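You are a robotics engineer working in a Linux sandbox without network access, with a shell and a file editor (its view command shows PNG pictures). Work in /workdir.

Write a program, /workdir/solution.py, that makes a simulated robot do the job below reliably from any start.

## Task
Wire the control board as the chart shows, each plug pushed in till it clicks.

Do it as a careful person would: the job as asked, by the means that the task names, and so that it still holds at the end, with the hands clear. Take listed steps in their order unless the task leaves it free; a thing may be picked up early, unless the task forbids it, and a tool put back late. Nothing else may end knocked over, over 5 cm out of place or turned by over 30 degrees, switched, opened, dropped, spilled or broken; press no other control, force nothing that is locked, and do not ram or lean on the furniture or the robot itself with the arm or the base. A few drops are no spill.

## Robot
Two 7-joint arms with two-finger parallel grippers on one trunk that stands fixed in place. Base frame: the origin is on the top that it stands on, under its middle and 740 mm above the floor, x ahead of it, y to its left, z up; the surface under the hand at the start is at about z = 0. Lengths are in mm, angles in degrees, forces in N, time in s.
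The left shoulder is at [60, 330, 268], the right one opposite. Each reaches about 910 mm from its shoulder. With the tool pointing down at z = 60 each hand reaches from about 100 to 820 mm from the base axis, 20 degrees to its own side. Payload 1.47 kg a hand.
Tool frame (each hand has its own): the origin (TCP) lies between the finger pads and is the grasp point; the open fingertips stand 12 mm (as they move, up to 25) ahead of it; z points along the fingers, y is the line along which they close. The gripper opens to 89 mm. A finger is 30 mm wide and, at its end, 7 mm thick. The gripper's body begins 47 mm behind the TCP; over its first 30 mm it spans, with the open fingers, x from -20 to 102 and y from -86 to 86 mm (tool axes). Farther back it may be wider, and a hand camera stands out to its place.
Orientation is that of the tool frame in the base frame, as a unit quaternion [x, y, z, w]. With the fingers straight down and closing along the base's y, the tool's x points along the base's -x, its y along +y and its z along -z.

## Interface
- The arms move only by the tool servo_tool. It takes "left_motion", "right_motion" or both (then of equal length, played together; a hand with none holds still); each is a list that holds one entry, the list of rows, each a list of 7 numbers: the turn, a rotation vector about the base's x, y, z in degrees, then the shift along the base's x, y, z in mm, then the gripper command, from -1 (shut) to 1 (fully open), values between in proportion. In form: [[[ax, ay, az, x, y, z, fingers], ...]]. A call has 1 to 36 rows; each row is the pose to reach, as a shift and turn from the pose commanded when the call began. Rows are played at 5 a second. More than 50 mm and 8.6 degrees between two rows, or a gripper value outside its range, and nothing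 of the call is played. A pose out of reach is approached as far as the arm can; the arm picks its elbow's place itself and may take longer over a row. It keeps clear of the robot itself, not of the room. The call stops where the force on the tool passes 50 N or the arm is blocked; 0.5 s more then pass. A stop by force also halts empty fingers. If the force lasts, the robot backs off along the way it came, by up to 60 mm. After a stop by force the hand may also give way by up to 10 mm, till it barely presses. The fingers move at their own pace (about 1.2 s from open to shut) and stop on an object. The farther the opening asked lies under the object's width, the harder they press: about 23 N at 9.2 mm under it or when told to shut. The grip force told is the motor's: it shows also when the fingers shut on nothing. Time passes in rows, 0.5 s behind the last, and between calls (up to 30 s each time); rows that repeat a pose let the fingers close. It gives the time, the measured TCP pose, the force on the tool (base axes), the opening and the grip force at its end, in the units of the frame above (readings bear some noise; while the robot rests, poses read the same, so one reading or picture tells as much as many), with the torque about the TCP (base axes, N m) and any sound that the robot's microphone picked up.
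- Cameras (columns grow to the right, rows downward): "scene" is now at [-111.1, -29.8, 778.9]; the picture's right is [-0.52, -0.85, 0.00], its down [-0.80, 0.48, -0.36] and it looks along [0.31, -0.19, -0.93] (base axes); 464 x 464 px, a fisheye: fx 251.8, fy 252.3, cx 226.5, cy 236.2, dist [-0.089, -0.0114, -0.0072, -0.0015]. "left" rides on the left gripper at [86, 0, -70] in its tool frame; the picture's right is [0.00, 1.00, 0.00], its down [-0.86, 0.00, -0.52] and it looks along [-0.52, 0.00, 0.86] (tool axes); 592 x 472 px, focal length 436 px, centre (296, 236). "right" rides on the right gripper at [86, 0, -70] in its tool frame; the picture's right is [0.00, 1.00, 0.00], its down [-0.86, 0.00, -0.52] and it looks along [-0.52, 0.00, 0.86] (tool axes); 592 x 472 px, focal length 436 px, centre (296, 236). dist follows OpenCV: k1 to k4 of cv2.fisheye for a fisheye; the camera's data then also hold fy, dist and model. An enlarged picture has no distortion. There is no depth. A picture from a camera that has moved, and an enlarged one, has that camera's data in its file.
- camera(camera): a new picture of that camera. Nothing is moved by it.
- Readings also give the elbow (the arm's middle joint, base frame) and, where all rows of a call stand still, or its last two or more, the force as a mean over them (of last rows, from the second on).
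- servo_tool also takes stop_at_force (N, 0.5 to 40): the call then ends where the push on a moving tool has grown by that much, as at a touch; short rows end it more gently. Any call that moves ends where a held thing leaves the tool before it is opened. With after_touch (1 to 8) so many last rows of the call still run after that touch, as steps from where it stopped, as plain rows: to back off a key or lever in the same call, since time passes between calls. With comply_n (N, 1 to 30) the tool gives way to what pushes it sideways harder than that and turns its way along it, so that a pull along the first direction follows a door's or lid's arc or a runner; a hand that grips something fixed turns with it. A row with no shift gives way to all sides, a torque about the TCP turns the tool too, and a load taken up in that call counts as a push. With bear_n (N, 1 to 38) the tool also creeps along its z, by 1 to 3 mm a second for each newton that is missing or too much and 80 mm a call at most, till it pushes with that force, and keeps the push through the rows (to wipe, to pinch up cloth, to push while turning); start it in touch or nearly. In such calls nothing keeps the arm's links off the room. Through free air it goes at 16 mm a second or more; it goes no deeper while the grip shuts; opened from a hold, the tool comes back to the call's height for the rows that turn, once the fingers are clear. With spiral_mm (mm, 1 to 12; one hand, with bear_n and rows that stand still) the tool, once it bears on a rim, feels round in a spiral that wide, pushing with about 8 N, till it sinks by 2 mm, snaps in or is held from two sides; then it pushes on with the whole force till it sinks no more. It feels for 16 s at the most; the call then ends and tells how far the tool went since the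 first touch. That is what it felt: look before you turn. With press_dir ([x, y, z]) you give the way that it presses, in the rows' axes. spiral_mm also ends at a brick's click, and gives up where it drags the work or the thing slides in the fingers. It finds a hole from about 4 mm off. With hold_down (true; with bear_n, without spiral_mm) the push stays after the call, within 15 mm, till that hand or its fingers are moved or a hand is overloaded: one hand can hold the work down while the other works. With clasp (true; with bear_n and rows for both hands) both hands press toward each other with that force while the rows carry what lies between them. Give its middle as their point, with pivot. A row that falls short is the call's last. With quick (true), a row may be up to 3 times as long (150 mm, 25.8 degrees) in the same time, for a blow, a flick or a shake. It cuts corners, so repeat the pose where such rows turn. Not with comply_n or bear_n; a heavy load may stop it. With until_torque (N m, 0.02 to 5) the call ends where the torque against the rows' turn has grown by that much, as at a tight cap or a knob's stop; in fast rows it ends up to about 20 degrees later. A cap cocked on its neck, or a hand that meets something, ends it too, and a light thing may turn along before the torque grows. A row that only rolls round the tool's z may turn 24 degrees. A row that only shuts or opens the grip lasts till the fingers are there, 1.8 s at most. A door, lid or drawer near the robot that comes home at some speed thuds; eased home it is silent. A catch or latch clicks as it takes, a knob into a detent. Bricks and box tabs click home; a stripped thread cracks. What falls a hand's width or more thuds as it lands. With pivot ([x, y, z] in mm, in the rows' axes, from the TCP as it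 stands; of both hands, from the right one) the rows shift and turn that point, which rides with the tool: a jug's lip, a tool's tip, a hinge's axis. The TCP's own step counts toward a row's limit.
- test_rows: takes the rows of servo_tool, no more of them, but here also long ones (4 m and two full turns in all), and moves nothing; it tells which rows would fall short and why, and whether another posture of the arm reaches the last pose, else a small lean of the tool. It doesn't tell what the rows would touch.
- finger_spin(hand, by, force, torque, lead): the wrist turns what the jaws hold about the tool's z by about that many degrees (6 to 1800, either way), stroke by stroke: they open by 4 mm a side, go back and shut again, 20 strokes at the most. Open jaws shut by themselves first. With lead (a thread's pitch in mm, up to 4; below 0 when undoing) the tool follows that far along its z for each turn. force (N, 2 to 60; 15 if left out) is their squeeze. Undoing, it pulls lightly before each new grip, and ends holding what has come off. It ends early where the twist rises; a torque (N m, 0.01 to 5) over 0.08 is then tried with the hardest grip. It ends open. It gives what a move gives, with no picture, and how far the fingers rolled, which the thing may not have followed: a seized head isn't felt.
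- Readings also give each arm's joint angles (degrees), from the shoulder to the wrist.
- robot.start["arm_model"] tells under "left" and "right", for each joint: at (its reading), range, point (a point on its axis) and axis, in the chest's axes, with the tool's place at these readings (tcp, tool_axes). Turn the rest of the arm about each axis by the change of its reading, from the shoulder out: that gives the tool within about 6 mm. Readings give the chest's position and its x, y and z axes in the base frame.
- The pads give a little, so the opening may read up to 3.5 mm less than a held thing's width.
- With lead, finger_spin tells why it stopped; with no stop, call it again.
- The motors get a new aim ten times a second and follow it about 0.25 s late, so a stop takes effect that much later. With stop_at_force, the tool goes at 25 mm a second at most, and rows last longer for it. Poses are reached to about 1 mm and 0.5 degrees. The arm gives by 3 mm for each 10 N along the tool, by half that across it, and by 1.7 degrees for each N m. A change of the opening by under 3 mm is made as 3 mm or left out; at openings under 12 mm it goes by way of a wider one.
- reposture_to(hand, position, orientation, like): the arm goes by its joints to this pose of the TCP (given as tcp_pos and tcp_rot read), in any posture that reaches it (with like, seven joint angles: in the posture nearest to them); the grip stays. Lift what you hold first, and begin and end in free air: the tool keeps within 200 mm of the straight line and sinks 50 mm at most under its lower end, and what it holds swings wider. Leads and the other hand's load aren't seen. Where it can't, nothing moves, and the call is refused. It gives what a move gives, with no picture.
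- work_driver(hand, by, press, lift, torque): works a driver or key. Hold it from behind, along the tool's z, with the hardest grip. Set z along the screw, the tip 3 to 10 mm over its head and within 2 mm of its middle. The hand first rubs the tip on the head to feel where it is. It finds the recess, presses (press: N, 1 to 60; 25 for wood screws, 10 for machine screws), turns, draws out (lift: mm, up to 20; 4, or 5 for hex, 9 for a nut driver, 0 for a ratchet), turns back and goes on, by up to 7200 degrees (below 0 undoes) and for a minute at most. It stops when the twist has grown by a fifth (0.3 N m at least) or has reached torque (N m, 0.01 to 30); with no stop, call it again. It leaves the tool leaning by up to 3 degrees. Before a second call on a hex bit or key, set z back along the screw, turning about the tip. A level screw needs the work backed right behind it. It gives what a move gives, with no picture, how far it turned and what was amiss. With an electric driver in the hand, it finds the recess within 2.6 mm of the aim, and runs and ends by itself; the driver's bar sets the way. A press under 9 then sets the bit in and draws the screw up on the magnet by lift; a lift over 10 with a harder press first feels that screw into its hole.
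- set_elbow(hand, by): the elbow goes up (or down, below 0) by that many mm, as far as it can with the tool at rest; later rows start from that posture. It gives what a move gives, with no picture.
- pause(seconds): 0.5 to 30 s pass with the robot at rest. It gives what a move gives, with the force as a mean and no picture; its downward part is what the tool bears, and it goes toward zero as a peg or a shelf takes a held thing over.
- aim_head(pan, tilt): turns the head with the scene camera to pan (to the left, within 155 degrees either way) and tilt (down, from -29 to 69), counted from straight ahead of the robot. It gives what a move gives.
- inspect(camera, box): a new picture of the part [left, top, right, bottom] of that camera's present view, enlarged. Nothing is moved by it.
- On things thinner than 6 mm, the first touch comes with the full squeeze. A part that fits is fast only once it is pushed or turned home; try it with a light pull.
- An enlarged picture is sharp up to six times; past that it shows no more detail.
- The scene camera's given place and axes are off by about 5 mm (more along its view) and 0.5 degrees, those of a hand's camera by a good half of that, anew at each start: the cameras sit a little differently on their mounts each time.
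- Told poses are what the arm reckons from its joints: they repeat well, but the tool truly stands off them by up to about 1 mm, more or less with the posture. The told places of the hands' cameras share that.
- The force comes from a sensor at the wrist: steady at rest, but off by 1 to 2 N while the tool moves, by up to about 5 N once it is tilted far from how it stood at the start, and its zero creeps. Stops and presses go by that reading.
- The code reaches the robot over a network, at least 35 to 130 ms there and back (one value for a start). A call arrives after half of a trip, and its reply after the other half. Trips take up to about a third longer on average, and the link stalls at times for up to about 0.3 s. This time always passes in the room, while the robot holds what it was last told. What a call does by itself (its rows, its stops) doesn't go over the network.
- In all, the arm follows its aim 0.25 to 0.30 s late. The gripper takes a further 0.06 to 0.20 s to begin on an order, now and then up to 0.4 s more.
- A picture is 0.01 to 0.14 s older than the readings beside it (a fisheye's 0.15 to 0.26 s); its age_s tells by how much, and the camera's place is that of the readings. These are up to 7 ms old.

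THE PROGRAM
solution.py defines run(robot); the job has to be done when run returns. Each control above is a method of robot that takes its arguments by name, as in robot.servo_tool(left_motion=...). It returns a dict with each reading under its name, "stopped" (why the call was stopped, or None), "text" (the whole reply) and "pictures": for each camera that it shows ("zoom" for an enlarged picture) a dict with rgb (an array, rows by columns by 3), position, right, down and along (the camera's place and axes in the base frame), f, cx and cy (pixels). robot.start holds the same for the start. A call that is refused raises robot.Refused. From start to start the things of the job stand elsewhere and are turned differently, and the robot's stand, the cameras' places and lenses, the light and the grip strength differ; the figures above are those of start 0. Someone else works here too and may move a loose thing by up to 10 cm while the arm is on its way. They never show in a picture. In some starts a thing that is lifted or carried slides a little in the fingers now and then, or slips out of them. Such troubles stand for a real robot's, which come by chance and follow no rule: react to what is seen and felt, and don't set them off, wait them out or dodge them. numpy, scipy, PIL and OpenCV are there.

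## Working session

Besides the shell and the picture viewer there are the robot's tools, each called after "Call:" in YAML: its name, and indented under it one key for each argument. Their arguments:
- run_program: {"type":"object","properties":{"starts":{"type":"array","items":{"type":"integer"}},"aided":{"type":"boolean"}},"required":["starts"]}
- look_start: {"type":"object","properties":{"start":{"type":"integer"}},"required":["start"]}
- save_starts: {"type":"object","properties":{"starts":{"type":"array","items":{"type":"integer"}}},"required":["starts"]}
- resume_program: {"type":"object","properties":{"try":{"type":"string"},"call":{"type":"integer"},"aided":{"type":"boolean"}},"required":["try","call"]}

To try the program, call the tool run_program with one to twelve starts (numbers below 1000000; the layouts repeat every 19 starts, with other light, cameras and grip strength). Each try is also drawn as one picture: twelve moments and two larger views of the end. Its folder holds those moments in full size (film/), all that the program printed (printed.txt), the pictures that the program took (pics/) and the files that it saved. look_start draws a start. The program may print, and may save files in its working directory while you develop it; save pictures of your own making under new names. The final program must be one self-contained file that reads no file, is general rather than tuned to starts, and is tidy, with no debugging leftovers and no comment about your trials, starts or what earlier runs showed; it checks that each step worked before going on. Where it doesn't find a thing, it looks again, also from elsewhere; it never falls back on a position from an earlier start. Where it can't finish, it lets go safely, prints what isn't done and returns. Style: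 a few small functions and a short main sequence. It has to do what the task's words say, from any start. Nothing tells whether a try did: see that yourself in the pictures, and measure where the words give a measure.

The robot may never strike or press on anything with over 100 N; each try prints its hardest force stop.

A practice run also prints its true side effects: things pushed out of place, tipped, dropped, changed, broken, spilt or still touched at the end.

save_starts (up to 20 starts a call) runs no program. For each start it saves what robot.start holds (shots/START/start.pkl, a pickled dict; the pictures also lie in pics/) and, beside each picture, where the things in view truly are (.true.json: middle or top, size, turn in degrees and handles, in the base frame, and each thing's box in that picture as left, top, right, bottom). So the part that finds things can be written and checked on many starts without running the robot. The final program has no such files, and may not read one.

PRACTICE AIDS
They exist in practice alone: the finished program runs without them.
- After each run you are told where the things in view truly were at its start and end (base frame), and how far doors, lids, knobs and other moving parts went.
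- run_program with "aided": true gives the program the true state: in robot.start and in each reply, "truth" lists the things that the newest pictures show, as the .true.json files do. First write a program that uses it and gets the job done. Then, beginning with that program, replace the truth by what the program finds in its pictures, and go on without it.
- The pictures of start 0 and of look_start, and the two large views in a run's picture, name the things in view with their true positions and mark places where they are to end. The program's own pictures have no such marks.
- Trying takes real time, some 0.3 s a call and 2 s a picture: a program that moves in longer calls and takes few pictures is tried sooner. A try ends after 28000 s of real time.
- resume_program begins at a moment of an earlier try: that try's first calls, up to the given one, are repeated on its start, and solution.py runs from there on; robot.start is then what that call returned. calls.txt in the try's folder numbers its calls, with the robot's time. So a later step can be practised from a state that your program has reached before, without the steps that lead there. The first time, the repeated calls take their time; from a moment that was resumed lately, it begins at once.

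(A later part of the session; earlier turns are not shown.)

```bash
cd /workdir; cat runs/014_start21/log.txt | grep -v "options\|survey\|down\|shut \[\|calib\|ount" | cut -c1-190
```

```text
  42 MOUNTS [[1.268, -2.388, 1.933, 0.117, 0.097, 0.025], [1.663, -1.058, -3.11, 0.184, -0.021, -0.108]] [0.38, -0.743, 14.404, 0.066, -0.358, -0.204] [[450.02, 391.71, 26.0], [449.93, -149.
  47 JOB left blue[377.0, 346.5, 6.0, 2.8, 0.0, 0.0]/1.00 -> 2 [450.  281.7  26. ] cost 0.0 back 7
  54   close blue[377.0, 346.5, 6.0, 2.8, 0.0, 0.0]/1.00 1.0 blue[377.7, 347.1, 4.9, 2.7, 0.1, -0.1]/0.94
  64   held blue[6.9, -0.1, -20.9, 0.0, -0.2, 0.0]/0.94 d [-0.7  0.1  1.6 -0.   0.1  0. ] 1.0 hole [0.2 0.1] 0.97
  71     push [-3.2, -0.2, 0.3] (0.5, 9.1, 4.0) (0.7, 15.4, 8.3) MISS
  74     push [-2.9, 0.0, -0.1] (-0.7, 11.9, 6.7) MISS
  78     push [-2.7, 0.0, -0.3] (-1.0, 11.0, 3.8) MISS
  84     push [-3.0, 0.0, -0.1] (2.5, 5.1, 4.0) (4.9, 5.5, 4.4) (6.1, 10.0, 5.8) (10.7, 6.8, 4.5) CLICK
  96 JOB left blue[385.3, 385.3, 6.0, 40.1, 0.0, -0.0]/1.00 -> 0 [450.  391.7  26. ] cost 0.0 back 7
 103   close blue[385.3, 385.3, 6.0, 40.1, 0.0, -0.0]/1.00 1.0 blue[385.5, 385.9, 5.2, 39.7, 0.0, -0.2]/0.97
 113   held blue[6.9, -0.4, -20.8, 0.0, 0.0, 0.0]/0.97 d [-0.2  0.6  0.8 -0.  -0.1  0. ] 1.0 hole [-1.5 -0.3] 0.96
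 116     push [-3.1, -0.1, -0.3] (0.0, 10.5, 4.0) MISS
 119     push [-3.4, 0.1, -0.2] (0.0, 10.7, 4.3) MISS
 122     push [-3.2, -0.3, 0.1] (-0.3, 11.4, 3.3) MISS
 129     push [-2.7, -0.1, -0.2] (3.4, 2.1, 1.5) (4.6, 4.7, 2.3) (7.2, 6.8, 2.7) (8.2, 10.4, 4.0) (13.2, 7.5, 2.6) CLICK
 141 JOB left orange[335.7, 267.3, 6.0, 0.0, 0.0, -0.0]/1.00 -> 3 [450.  244.7  26. ] cost 0.0 back 7
 148   close orange[335.7, 267.3, 6.0, 0.0, 0.0, -0.0]/1.00 1.0 orange[335.8, 267.7, 5.3, 0.2, -0.0, -0.1]/0.98
 158   held orange[7.0, 0.2, -21.2, 0.0, 0.1, 0.0]/0.98 d [-0.6 -0.4  0.7 -0.1  0.5 -0. ] 1.0 hole [-0.1  0. ] 0.83
 166     push [-2.6, 0.2, 0.0] (1.1, 8.3, 5.3) (3.5, 9.1, 5.5) (4.5, 13.1, 6.6) (8.6, 11.4, 5.9) CLICK
 178 JOB left orange[372.0, 334.9, 6.0, 46.2, 0.0, -0.0]/0.98 -> 1 [450.  330.7  26. ] cost 0.0 back 7
 185   close orange[372.0, 334.9, 6.0, 46.2, 0.0, -0.0]/0.98 1.0 orange[372.1, 335.6, 5.4, 46.9, -0.0, -0.1]/0.88
 195   held orange[6.4, 0.1, -20.4, 0.0, -0.1, 0.0]/0.88 d [-0.2  0.   0.6 -0.   0.2 -0. ] 1.0 hole [0.2 0.2] 0.84
 203     push [-3.0, 0.6, -0.3] (0.7, 7.5, 5.2) (1.1, 13.4, 7.2) MISS
 213     push [-2.7, -0.0, 0.5] (-0.3, 9.0, 5.6) (2.5, 9.8, 6.4) (3.6, 13.5, 7.3) (7.8, 11.9, 6.0) CLICK
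 225 JOB left yellow[317.6, 196.4, 6.0, 2.1, 0.0, 0.0]/0.99 -> 4 [450.  207.7  26. ] cost 0.0 back 7
 232   close yellow[317.6, 196.4, 6.0, 2.1, 0.0, 0.0]/0.99 0.98 yellow[317.3, 196.1, 5.5, 1.3, 0.1, 0.9]/0.98
 242   held yellow[7.3, 0.2, -20.6, 0.0, 0.2, 0.0]/0.98 d [-0.2  0.   0.2 -0.   0.2  0. ] 1.0 hole [0.3 0. ] 0.93
 246     push [-3.3, -0.2, -0.2] (1.0, 7.3, 4.5) (1.7, 12.8, 6.3) MISS
 252     push [-2.5, 0.1, 0.3] (-1.4, 12.6, 4.1) MISS
 255     push [-2.8, -0.1, -0.0] (-1.8, 12.0, 3.6) MISS
 258     push [-2.7, -0.2, -0.0] (-0.4, 11.1, 6.4) MISS
 261   held yellow[7.0, 0.2, -20.5, 0.0, 0.4, 0.0]/1.00 d [ 0.3 -0.2  0.2  0.  -0.2  0. ] 1.0 hole [0.3 0.1] 0.93
 265     push [-3.4, -0.2, 0.0] (1.7, 8.7, 4.8) (1.9, 12.3, 6.5) MISS
 269     push [-2.4, -0.2, 0.2] (-1.8, 14.2, 7.0) MISS
 272     push [-3.6, 0.1, -0.0] (-1.5, 15.1, 4.5) MISS
 275   held yellow[7.3, 0.0, -20.2, 0.0, 0.2, 0.0]/1.00 d [-0.4 -0.2 -0.2  0.1  0.   0. ] 1.0 hole [0. 0.] 0.93
 282     push [-3.4, 0.1, -0.4] (-0.3, 10.9, 1.8) MISS
 285     push [-3.4, -0.1, -0.1] (0.2, 11.0, 3.0) MISS
 289     push [-3.0, -0.2, 0.1] (1.2, 7.0, 2.2) (1.8, 10.5, 3.4) MISS
 293     push [-3.3, 0.3, 0.0] (0.1, 9.5, 2.1) (0.2, 15.1, 4.3) MISS
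 295 SETBACK the plug did not click in
 306 JOB left yellow[377.2, 207.2, 6.0, -14.0, -0.0, -0.0]/1.00 -> 4 [450.  207.7  26. ] cost 0.0 back 7
 313   close yellow[377.2, 207.2, 6.0, -14.0, -0.0, -0.0]/1.00 1.0 yellow[377.5, 207.2, 5.3, -14.4, -0.2, 0.1]/0.97
 323   held yellow[7.0, -0.4, -20.5, 0.0, -0.4, 0.0]/0.97 d [-0.1  0.2  0.5  0.   0.6  0. ] 1.0 hole [0.1 0.1] 0.92
 327     push [-3.2, -0.0, -0.1] (1.8, 7.3, 4.9) (2.0, 11.7, 6.4) MISS
 331     push [-3.0, -0.1, 0.3] (-1.7, 13.2, 4.4) MISS
 334     push [-2.9, -0.1, 0.3] (-1.5, 12.9, 3.9) MISS
 338     push [-2.8, -0.1, 0.2] (0.3, 9.9, 5.6) (2.0, 12.4, 6.9) MISS
 341   held yellow[6.9, -0.1, -20.1, 0.0, 0.2, 0.0]/1.00 d [-0.3  0.2  0.3  0.1 -0.2  0. ] 1.0 hole [0.4 0.2] 0.92
 345     push [-2.7, -0.1, -0.3] (1.2, 7.0, 4.8) (1.7, 12.0, 6.2) MISS
 352     push [-2.5, -0.1, 0.2] (-1.1, 13.7, 6.6) MISS
 358     push [-3.8, 0.2, 0.2] (-0.2, 13.2, 8.6) MISS
 361   held yellow[6.7, 0.1, -19.8, 0.0, -0.0, 0.0]/1.00 d [-0.1  0.3  0.   0.1  1.5  0. ] 1.0 hole [0.4 0.2] 0.92
 364     push [-3.2, -0.2, 0.1] (0.1, 11.2, 3.5) MISS
 371     push [-3.3, 0.1, 0.4] (0.0, 12.0, 4.1) MISS
 374     push [-3.2, 0.2, -0.1] (-0.1, 11.7, 3.9) MISS
 381     push [-2.3, 0.2, 0.1] (0.0, 9.7, 3.1) (0.1, 15.7, 5.4) MISS
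 383 SETBACK the plug did not click in
 394 JOB left yellow[376.5, 206.7, 6.0, -14.6, 0.0, 0.0]/1.00 -> 4 [450.  207.7  26. ] cost 5.1 back 7
 401   close yellow[376.5, 206.7, 6.0, -14.6, 0.0, 0.0]/1.00 1.0 yellow[377.0, 206.8, 4.9, -14.5, 0.2, 0.7]/0.98
 411   held yellow[6.0, -0.4, -21.9, 0.0, -0.1, 0.0]/0.98 d [-0.6  0.4  1.  -0.   0.1 -0. ] 1.0 hole [0.1 0.2] 0.93
 417     push [-2.7, -0.2, 0.2] (1.4, 8.4, 2.8) (3.1, 9.6, 3.2) (4.3, 13.5, 4.3) (8.1, 11.9, 3.7) CLICK
 429 JOB left yellow[318.4, 154.7, 6.0, 2.6, 0.0, 0.0]/0.99 -> 5 [449.9 165.7  26. ] cost 2.0 back 7
 436   close yellow[318.4, 154.7, 6.0, 2.6, 0.0, 0.0]/0.99 0.93 yellow[318.5, 154.1, 4.8, 1.1, -0.2, 0.4]/0.83
      !! 438 servo_tool [] stopped in row 9 (left hand): the force on the tool changed by as much as was asked; the commanded pose now lies on the row's line None
 447   held yellow[7.3, -0.6, -24.6, 0.0, -0.3, 0.0]/0.83 d [ 6.6 -0.4 -4.9  0.   5.1  0. ] 0.28 hole [ 0.1 -0.1] 0.94
 447 SETBACK the plug sits askew in the fingers
      !! 448 servo_tool [] stopped in row 4 (left hand): the force on the tool changed by as much as was asked; the commanded pose now lies on the row's line None
 458 JOB left yellow[425.2, 170.7, 6.0, 11.4, 0.0, -0.0]/1.00 -> 5 [449.9 165.7  26. ] cost 20.0 back 7
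 458   tug 76 1.5 [333.3 171.2   2. ] -13 by 70.0 -25.0 4.6
 476 JOB left yellow[225.2, 227.4, 6.0, -118.4, 0.0, 0.0]/0.97 -> 5 [449.9 165.7  26. ] cost 0.0 back 7
 483   close yellow[225.2, 227.4, 6.0, -118.4, 0.0, 0.0]/0.97 0.87 yellow[223.3, 224.9, 4.8, -120.0, 0.3, -1.7]/0.94
 493   held yellow[6.3, -0.3, -21.7, 0.0, 0.3, 0.0]/0.94 d [-0.5  0.6  1.  -0.1 -0.1  0. ] 0.98 hole [0.3 0.1] 0.94
 502     push [-3.2, 0.7, 0.1] (1.5, 8.7, 4.4) (3.0, 10.5, 4.8) (7.7, 7.6, 3.7) CLICK
 514 JOB left yellow[402.8, 115.4, 6.0, 6.7, -0.0, 0.0]/1.00 -> 9 [449.8  20.7  26. ] cost 0.0 back 7
 521   close yellow[402.8, 115.4, 6.0, 6.7, -0.0, 0.0]/1.00 1.0 yellow[402.9, 114.9, 5.1, 6.5, 0.1, 0.4]/0.98
 531   held yellow[6.9, -0.5, -21.1, 0.0, 0.3, 0.0]/0.98 d [-0.4  0.2  1.1  0.1  0.1 -0. ] 1.0 hole [-0.1  0.3] 0.92
 536     push [-3.2, -0.2, 0.3] (1.0, 9.3, 5.2) (1.5, 14.3, 6.4) MISS
 540     push [-2.5, -0.0, -0.1] (-1.3, 12.5, 3.8) MISS
 547     push [-2.7, 0.1, -0.6] (-1.4, 12.2, 2.8) MISS
 552     push [-2.9, -0.3, -0.1] (-0.5, 12.0, 6.0) MISS
 555   held yellow[6.5, -0.3, -20.0, 0.0, 0.4, 0.0]/1.00 d [-0.1  0.5 -0.2 -0.  -0.   0. ] 1.0 hole [0.2 0.2] 0.91
 562     push [-3.7, -0.7, -0.0] (1.1, 10.3, 5.1) MISS
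 567     push [-2.3, -0.2, 0.1] (0.6, 7.8, 4.5) (2.3, 10.7, 4.9) MISS
 573     push [-3.9, 0.2, -0.2] (-0.8, 12.7, 1.7) MISS
 576   held yellow[6.4, 0.2, -20.2, 0.0, 0.4, 0.0]/1.00 d [-0.2 -0.2 -0.2  0.   0.4  0. ] 1.0 hole [ 0.  -0.1] 0.91
 579     push [-2.6, -0.2, 0.0] (-0.0, 10.1, 2.0) MISS
 586     push [-2.6, -0.3, 0.1] (1.2, 7.5, 1.0) (2.7, 10.3, 2.1) (3.9, 14.0, 2.2) (7.9, 11.1, 1.1) CLICK
 598 JOB left yellow[394.1, 132.9, 6.0, 36.6, 0.0, -0.0]/0.99 -> 6 [449.9 129.8  26. ] cost 0.0 back 7
 605   close yellow[394.1, 132.9, 6.0, 36.6, 0.0, -0.0]/0.99 0.98 yellow[394.1, 132.6, 5.4, 38.0, -0.1, 0.7]/0.86
 615   held yellow[6.8, -0.1, -21.2, 0.0, -0.5, 0.0]/0.86 d [-0.2 -0.   0.6 -0.   0.5 -0. ] 1.0 hole [ 0.  -0.1] 0.93
 620     push [-3.0, -0.1, -0.3] (1.6, 9.0, 5.6) (2.7, 11.2, 5.5) (7.5, 7.5, 4.1) CLICK
 632 JOB left yellow[362.6, -44.4, 6.0, 0.7, 0.0, -0.0]/1.00 -> 7 [449.9  93.1  26. ] cost 0.0 back 7
 639   close yellow[362.6, -44.4, 6.0, 0.7, 0.0, -0.0]/1.00 1.0 yellow[362.6, -45.5, 5.1, 1.5, -0.0, 0.4]/0.97
 649   held yellow[6.2, 0.1, -20.9, 0.0, -0.2, 0.0]/0.97 d [-0.1 -0.1  0.8 -0.1  0.3  0. ] 1.0 hole [0.  0.2] 0.92
 655     push [-2.1, 0.0, 0.3] (1.1, 7.6, 5.1) (1.4, 11.7, 5.7) MISS
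 662     push [-3.3, -0.7, 0.4] (0.3, 11.6, 6.1) MISS
 665     push [-2.6, -0.1, 0.2] (-1.3, 11.5, 2.7) MISS
 670     push [-3.5, 0.3, 0.1] (0.2, 11.7, 6.3) MISS
 673   held yellow[6.1, -0.0, -20.1, 0.0, 0.1, 0.0]/1.00 d [-0.1  0.3  0.2 -0.   0.6  0. ] 1.0 hole [0.2 0.1] 0.92
 677     push [-2.3, -0.0, -0.3] (1.4, 6.9, 4.9) (1.6, 12.1, 6.6) MISS
 684     push [-2.5, -0.0, 0.1] (-1.4, 10.9, 3.9) MISS
 687     push [-2.3, 0.2, -0.1] (-1.4, 14.4, 6.7) MISS
 690   held yellow[6.0, 0.2, -20.0, 0.0, 0.7, 0.0]/1.00 d [-0.  -0.5 -0.2  0.   1.1  0. ] 1.0 hole [ 0.  -0.1] 0.91
 694     push [-2.7, -0.1, -0.1] (0.0, 10.9, 3.1) MISS
 701     push [-3.5, 0.3, 0.1] (1.3, 6.0, -0.1) (2.9, 10.0, 1.0) (4.0, 13.5, 2.1) (8.0, 12.0, 1.9) CLICK
 713 JOB right yellow[376.8, -52.8, 6.0, -52.4, -0.0, -0.0]/1.00 -> 10 [449.8 -15.1  26. ] cost 0.0 back 7
 720   close yellow[376.8, -52.8, 6.0, -52.4, -0.0, -0.0]/1.00 1.0 yellow[376.7, -52.2, 5.0, -51.9, -1.5, -0.6]/0.98
 730   held yellow[6.8, -0.1, -21.2, 0.0, -1.4, 0.0]/0.98 d [ 0.5  1.5  0.7 -0.   0.8  0. ] 1.0 hole [ 0.2 -0.1] 0.93
 734     push [-2.5, -0.1, 0.0] (1.4, 8.3, 4.1) (1.6, 12.7, 5.3) MISS
 741     push [-3.8, 0.2, 0.3] (0.0, 11.9, 5.6) MISS
 748     push [-2.8, -0.0, 0.5] (-1.6, 13.2, 3.7) MISS
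 755     push [-3.8, 0.3, 0.0] (-0.4, 12.2, 6.0) MISS
 758   held yellow[7.4, 1.3, -20.5, 0.0, -0.6, 0.0]/1.00 d [ 0.1 -0.   0.6  0.1  0.6  0. ] 1.0 hole [0.3 0.2] 0.91
 766     push [-3.1, 0.6, -0.2] (1.3, 9.3, 3.1) (1.6, 15.1, 6.3) MISS
 773     push [-3.0, -0.3, -0.7] (-1.5, 13.1, 3.9) MISS
 778     push [-3.7, 0.1, -0.2] (-1.3, 12.8, 4.3) MISS
 781   held yellow[7.5, 1.3, -19.9, 0.0, 0.0, 0.0]/1.00 d [-0.1 -0.  -0.2 -0.  -0.1  0. ] 1.0 hole [ 0.3 -0.1] 0.91
 789     push [-3.0, 0.6, 0.5] (-0.2, 9.9, 3.6) (-0.1, 14.5, 4.9) MISS
 794     push [-3.4, -0.2, 0.2] (1.7, 7.0, 0.6) (1.8, 10.2, 1.8) MISS
 800     push [-2.6, 0.0, 0.2] (0.0, 9.5, 2.5) (0.1, 15.8, 4.2) MISS
 807     push [-3.6, 0.1, -0.9] (0.2, 10.9, 1.5) MISS
 809 SETBACK the plug did not click in
      !! 810 servo_tool [] stopped in row 3 (right hand): the force on the tool changed by as much as was asked; the commanded pose now lies on the row's lin None
 820 JOB left yellow[402.7, 44.9, 6.0, 3.1, 0.0, 0.0]/0.99 -> 8 [449.8  57.4  26. ] cost 4.7 back 7
 827   close yellow[402.7, 44.9, 6.0, 3.1, 0.0, 0.0]/0.99 1.0 yellow[402.9, 44.0, 5.3, 2.9, 0.0, 0.6]/0.86
 838   held yellow[7.1, 0.7, -23.7, 0.0, -0.1, 0.0]/0.86 d [-0.1 -0.5  0.5  0.   0.4  0. ] 1.0 hole [0.2 0.2] 0.93
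 846     push [-2.8, -0.3, 0.4] (1.3, 6.2, 3.4) (1.7, 11.4, 5.6) MISS
 850     push [-2.7, 0.3, -0.1] (-1.4, 12.2, 2.0) MISS
 857     push [-2.8, 0.2, -0.2] (-1.6, 12.3, 3.6) MISS
 863     push [-2.8, 0.3, -0.2] (-0.4, 8.9, 4.0) (1.8, 11.7, 4.6) MISS
 866   held yellow[7.0, 0.2, -23.2, 0.0, 0.3, 0.0]/1.00 d [ 0.1 -0.2 -0.2 -0.   0.   0. ] 1.0 hole [0.1 0.2] 0.93
 874     push [-3.1, 0.4, 0.4] (1.4, 5.9, 1.7) (1.6, 11.3, 5.5) MISS
 878     push [-3.0, -0.1, -0.1] (-1.3, 11.6, 4.3) MISS
 881     push [-3.4, 0.1, 0.1] (-0.8, 14.8, 6.5) MISS
 884   held yellow[7.1, 0.0, -23.4, 0.0, 0.3, 0.0]/1.00 d [-0.1  0.2  0.1  0.   1.   0. ] 1.0 hole [0.2 0. ] 0.92
 889     push [-3.3, 0.0, 0.2] (0.1, 11.0, 3.7) MISS
 896     push [-3.0, 0.0, 0.1] (1.6, 5.4, 0.7) (2.3, 9.1, 1.1) (3.9, 11.7, 2.1) (8.0, 11.0, 0.9) CLICK
 908 JOB right yellow[410.3, -16.5, 6.0, -37.0, -0.0, 0.0]/0.92 -> 10 [449.8 -15.1  26. ] cost 20.0 back 7
 908   tug 112 6.5 [300.1  50.3   2. ] -49 by 70.0 -50.0 26.4
      !! 911 servo_tool [] stopped in row 9 (left hand): the force on the tool changed by as much as was asked; the commanded pose now lies on the row's line None
      !! 921 servo_tool []  pop
 927 UNSEATED 7 -3.0 -0.19
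 927 UNSEATED 9 3.5 0.94
 927 JOB left yellow[434.3, 20.7, 26.0, 0.0, 0.0, 0.0]/0.94 -> 9 [449.8  20.7  26. ] cost 0.0 back 7
 934   close yellow[434.3, 20.7, 26.0, 0.0, 0.0, 0.0]/0.94 0.72 yellow[437.1, 21.3, 24.8, -5.4, 4.8, -0.1]/0.89
      !! 939 servo_tool [] stopped in row 2 (left hand): the force on the tool changed by as much as was asked; the commanded pose now lies on the row's line None
 940 SETBACK a cable drew tight
      !! 941 servo_tool [] stopped in row 3 (left hand): the force on the tool changed by as much as was asked; the commanded pose now lies on the row's line None
 951 JOB right yellow[421.3, 6.8, 6.0, -13.2, 0.0, 0.0]/0.99 -> 11 [449.8 -51.7  26. ] cost 0.0 back 7
 958   close yellow[421.3, 6.8, 6.0, -13.2, 0.0, 0.0]/0.99 0.97 yellow[421.4, 7.5, 5.0, -14.7, 0.4, -1.9]/0.92
      !! 960 servo_tool [] stopped in row 5 (right hand): the force on the tool changed by as much as was asked; the commanded pose now lies on the row's lin None
 960 SETBACK the fingers met something
 969 JOB right yellow[421.3, 6.8, 6.0, -13.2, 0.0, 0.0]/1.00 -> 11 [449.8 -51.7  26. ] cost 5.1 back 7
 976   close yellow[421.3, 6.8, 6.0, -13.2, 0.0, 0.0]/1.00 0.96 yellow[421.3, 7.5, 5.2, -14.7, 0.1, -1.9]/0.88
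      !! 978 servo_tool [] stopped in row 6 (right hand): the force on the tool changed by as much as was asked; the commanded pose now lies on the row's lin pop
 978 SETBACK the fingers met something
 987 JOB right yellow[421.4, 6.8, 6.0, -13.3, 0.0, 0.0]/0.86 -> 11 [449.8 -51.7  26. ] cost 33.2 back 7
 987   tug 16 0.4 [387.6  15.1   4.1] -15 by 40.0 75.0 1.6
1005 JOB left yellow[430.7, 23.2, 6.0, -16.5, 0.0, -0.0]/1.00 -> 9 [449.8  20.7  26. ] cost 7.6 back 13
1012   close yellow[430.7, 23.2, 6.0, -16.5, 0.0, -0.0]/1.00 0.98 yellow[429.4, 21.6, 10.6, -18.7, 11.2, -4.4]/0.96
1022   held yellow[13.1, -0.6, -19.6, 0.0, 11.1, 0.0]/0.96 d [-0.7  0.3  0.9  0.   0.  -0. ] 1.0 hole [0.  0.1] 0.39
1029     push [-2.5, -0.2, -0.2] (1.0, 10.7, 5.0) MISS
1036     push [-2.5, -0.6, 0.0] (-0.2, 11.1, 5.3) MISS
1043     push [-3.2, 0.6, 0.2] (-1.2, 14.0, 3.5) MISS
1047     push [-3.5, 0.0, 0.2] (0.8, 9.5, 2.0) (2.2, 11.5, 2.4) MISS
1050   held yellow[12.2, -0.3, -18.8, 0.0, 11.2, 0.0]/1.00 d [ 0.2  0.4 -0.2  0.   2.3 -0. ] 1.0 hole [ 0.2 -0.3] 0.39
1058     push [-2.5, -0.3, -0.4] (0.7, 8.3, 4.2) (1.4, 15.3, 6.6) MISS
1066     push [-2.9, 0.5, 0.3] (0.6, 9.4, 3.9) (1.7, 11.7, 4.9) MISS
1073     push [-2.9, -0.7, 0.5] (-1.4, 14.1, 3.7) MISS
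1076   held yellow[12.4, 0.2, -19.0, 0.0, 13.4, 0.0]/1.00 d [ 0.  -0.4  0.6  0.   2.8 -0. ] 1.0 hole [ 0.  -0.1] 0.41
1076 SETBACK the plug sits askew in the fingers
1087 JOB right yellow[403.6, -31.6, 6.0, -29.6, 0.0, 0.0]/1.00 -> 11 [449.8 -51.7  26. ] cost 0.0 back 7
1094   close yellow[403.6, -31.6, 6.0, -29.6, 0.0, 0.0]/1.00 1.0 yellow[403.7, -31.0, 5.0, -30.3, 0.1, 0.3]/0.98
1104   held yellow[6.4, 1.2, -21.6, 0.0, -0.1, 0.0]/0.98 d [ 0.2  0.2  0.4 -0.1  0.6  0. ] 1.0 hole [-0.1  0. ] 0.88
1112     push [-3.5, 0.3, 0.0] (1.6, 8.7, 4.4) (3.1, 10.8, 4.4) (7.6, 7.0, 3.3) CLICK
1124 JOB left yellow[417.4, 16.2, 6.0, -18.6, 0.0, 0.0]/1.00 -> 9 [449.8  20.7  26. ] cost 0.0 back 7
1131   close yellow[417.4, 16.2, 6.0, -18.6, 0.0, 0.0]/1.00 1.0 yellow[417.8, 15.1, 5.3, -20.0, -0.0, 0.1]/0.98
1141   held yellow[6.3, -0.2, -21.4, 0.0, -0.1, 0.0]/0.98 d [-0.   0.1  0.6  0.   0.4 -0. ] 1.0 hole [-0.1  0.1] 0.9
1149     push [-2.4, 0.3, 0.5] (1.3, 7.3, 2.7) (1.5, 12.5, 5.7) MISS
1152     push [-3.0, 0.2, -0.3] (-1.1, 13.8, 3.7) MISS
1156     push [-3.2, 0.2, -0.2] (-1.2, 14.5, 3.9) MISS
1159     push [-3.5, -0.2, 0.2] (0.0, 13.4, 5.7) MISS
1162   held yellow[6.2, -0.1, -20.8, 0.0, 0.3, 0.0]/1.00 d [-0.1  0.2  0.   0.  -0.1 -0. ] 1.0 hole [0.3 0.1] 0.9
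1169     push [-3.5, 0.1, 0.2] (1.2, 10.9, 5.2) MISS
1176     push [-2.7, 0.2, 0.1] (0.4, 9.3, 6.7) (2.2, 11.4, 7.1) MISS
1179     push [-3.6, 0.1, 0.1] (-0.5, 13.6, 6.8) MISS
1182   held yellow[6.2, 0.1, -20.7, 0.0, 0.3, 0.0]/1.00 d [-0.2 -0.2  0.4  0.   1.3 -0. ] 1.0 hole [0.1 0.2] 0.9
1188     push [-2.4, 0.2, 0.3] (-0.2, 8.7, 2.3) (-0.1, 15.5, 3.7) MISS
1196     push [-3.1, 0.0, 0.0] (1.3, 5.7, 0.5) (1.5, 10.2, 2.1) MISS
1203     push [-3.1, 0.0, 0.1] (1.3, 7.4, 3.8) (2.3, 9.5, 4.2) (4.1, 13.5, 5.3) (7.9, 10.5, 5.1) CLICK
1215 JOB right yellow[358.4, 93.4, 6.0, -69.1, 0.0, -0.0]/0.99 -> 10 [449.8 -15.1  26. ] cost 19.2 back 7
1215   tug 72 3.8 [316.4 175.5   2. ] -58 by 70.0 50.0 4.7
      !! 1218 servo_tool [] stopped in row 9 (left hand): the force on the tool changed by as much as was asked; the commanded pose now lies on the row's line None
1234 JOB left yellow[298.1, 107.1, 6.0, -55.0, 0.0, 0.0]/0.99 -> 7 [449.9  93.1  26. ] cost 1.6 back 13
1241   close yellow[298.1, 107.1, 6.0, -55.0, 0.0, 0.0]/0.99 1.0 yellow[296.8, 105.6, 7.9, -57.3, 4.7, 3.2]/0.94
1251   held yellow[13.0, 0.7, -20.3, 0.0, 4.6, 0.0]/0.94 d [-0.8 -0.7  1.4 -0.2 -0.3  0. ] 0.92 hole [ 0.1 -1.4] 0.5
1259     push [-2.6, 0.2, -0.2] (1.3, 9.1, 5.2) (1.5, 13.8, 6.8) MISS
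1262     push [-3.5, -0.3, 0.0] (-0.2, 13.2, 6.2) MISS
1265     push [-3.4, -0.2, 0.1] (-1.4, 14.0, 2.8) MISS
1272     push [-2.7, -0.7, 0.0] (-0.1, 11.8, 4.1) MISS
1275   held yellow[12.1, -0.1, -19.0, 0.0, 4.3, 0.0]/0.92 d [ 0.   0.3 -0.1 -0.   2.4  0. ] 0.88 hole [ 0.3 -1.3] 0.39
1279     push [-3.7, -0.1, 0.1] (0.9, 9.0, 3.5) (1.5, 13.4, 4.7) MISS
1287     push [-2.7, 0.1, 0.8] (0.3, 8.7, 2.6) (1.9, 11.2, 4.9) MISS
1293     push [-3.2, -0.1, 0.3] (-0.8, 14.7, 6.1) MISS
1296   held yellow[12.1, 0.3, -19.1, 0.0, 6.7, 0.0]/0.88 d [-0.6 -0.4  0.7 -0.1  1.6  0. ] 0.88 hole [2.  3.7] 0.38
1299     push [-3.2, -0.1, -0.1] (-0.6, 11.7, 3.9) MISS
1309     push [-3.3, 0.8, 0.1] (1.7, 5.6, -0.2) (2.3, 9.8, 1.2) (4.1, 13.2, 2.1) (8.0, 12.3, 1.5) CLICK
1321 JOB right yellow[292.7, -128.8, 6.0, 10.9, 0.0, -0.0]/0.99 -> 12 [449.9 -87.4  26. ] cost 0.0 back 7
1328   close yellow[292.7, -128.8, 6.0, 10.9, 0.0, -0.0]/0.99 1.0 yellow[292.6, -128.4, 4.8, 12.7, 0.1, 0.8]/0.98
1338   held yellow[7.0, 0.3, -21.6, 0.0, 0.1, 0.0]/0.98 d [-0.9  1.   1.1  0.   2.4 -0. ] 1.0 hole [-0.1  0.1] 0.9
1343     push [-3.5, 0.2, -0.3] (1.5, 8.6, 4.7) (3.1, 11.3, 5.3) (7.8, 7.4, 4.4) CLICK
1347 seated 12 [0, 1, 2, 3, 4, 5, 6, 7, 8, 9, 11, 12] wrong [7]
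real 1292
```

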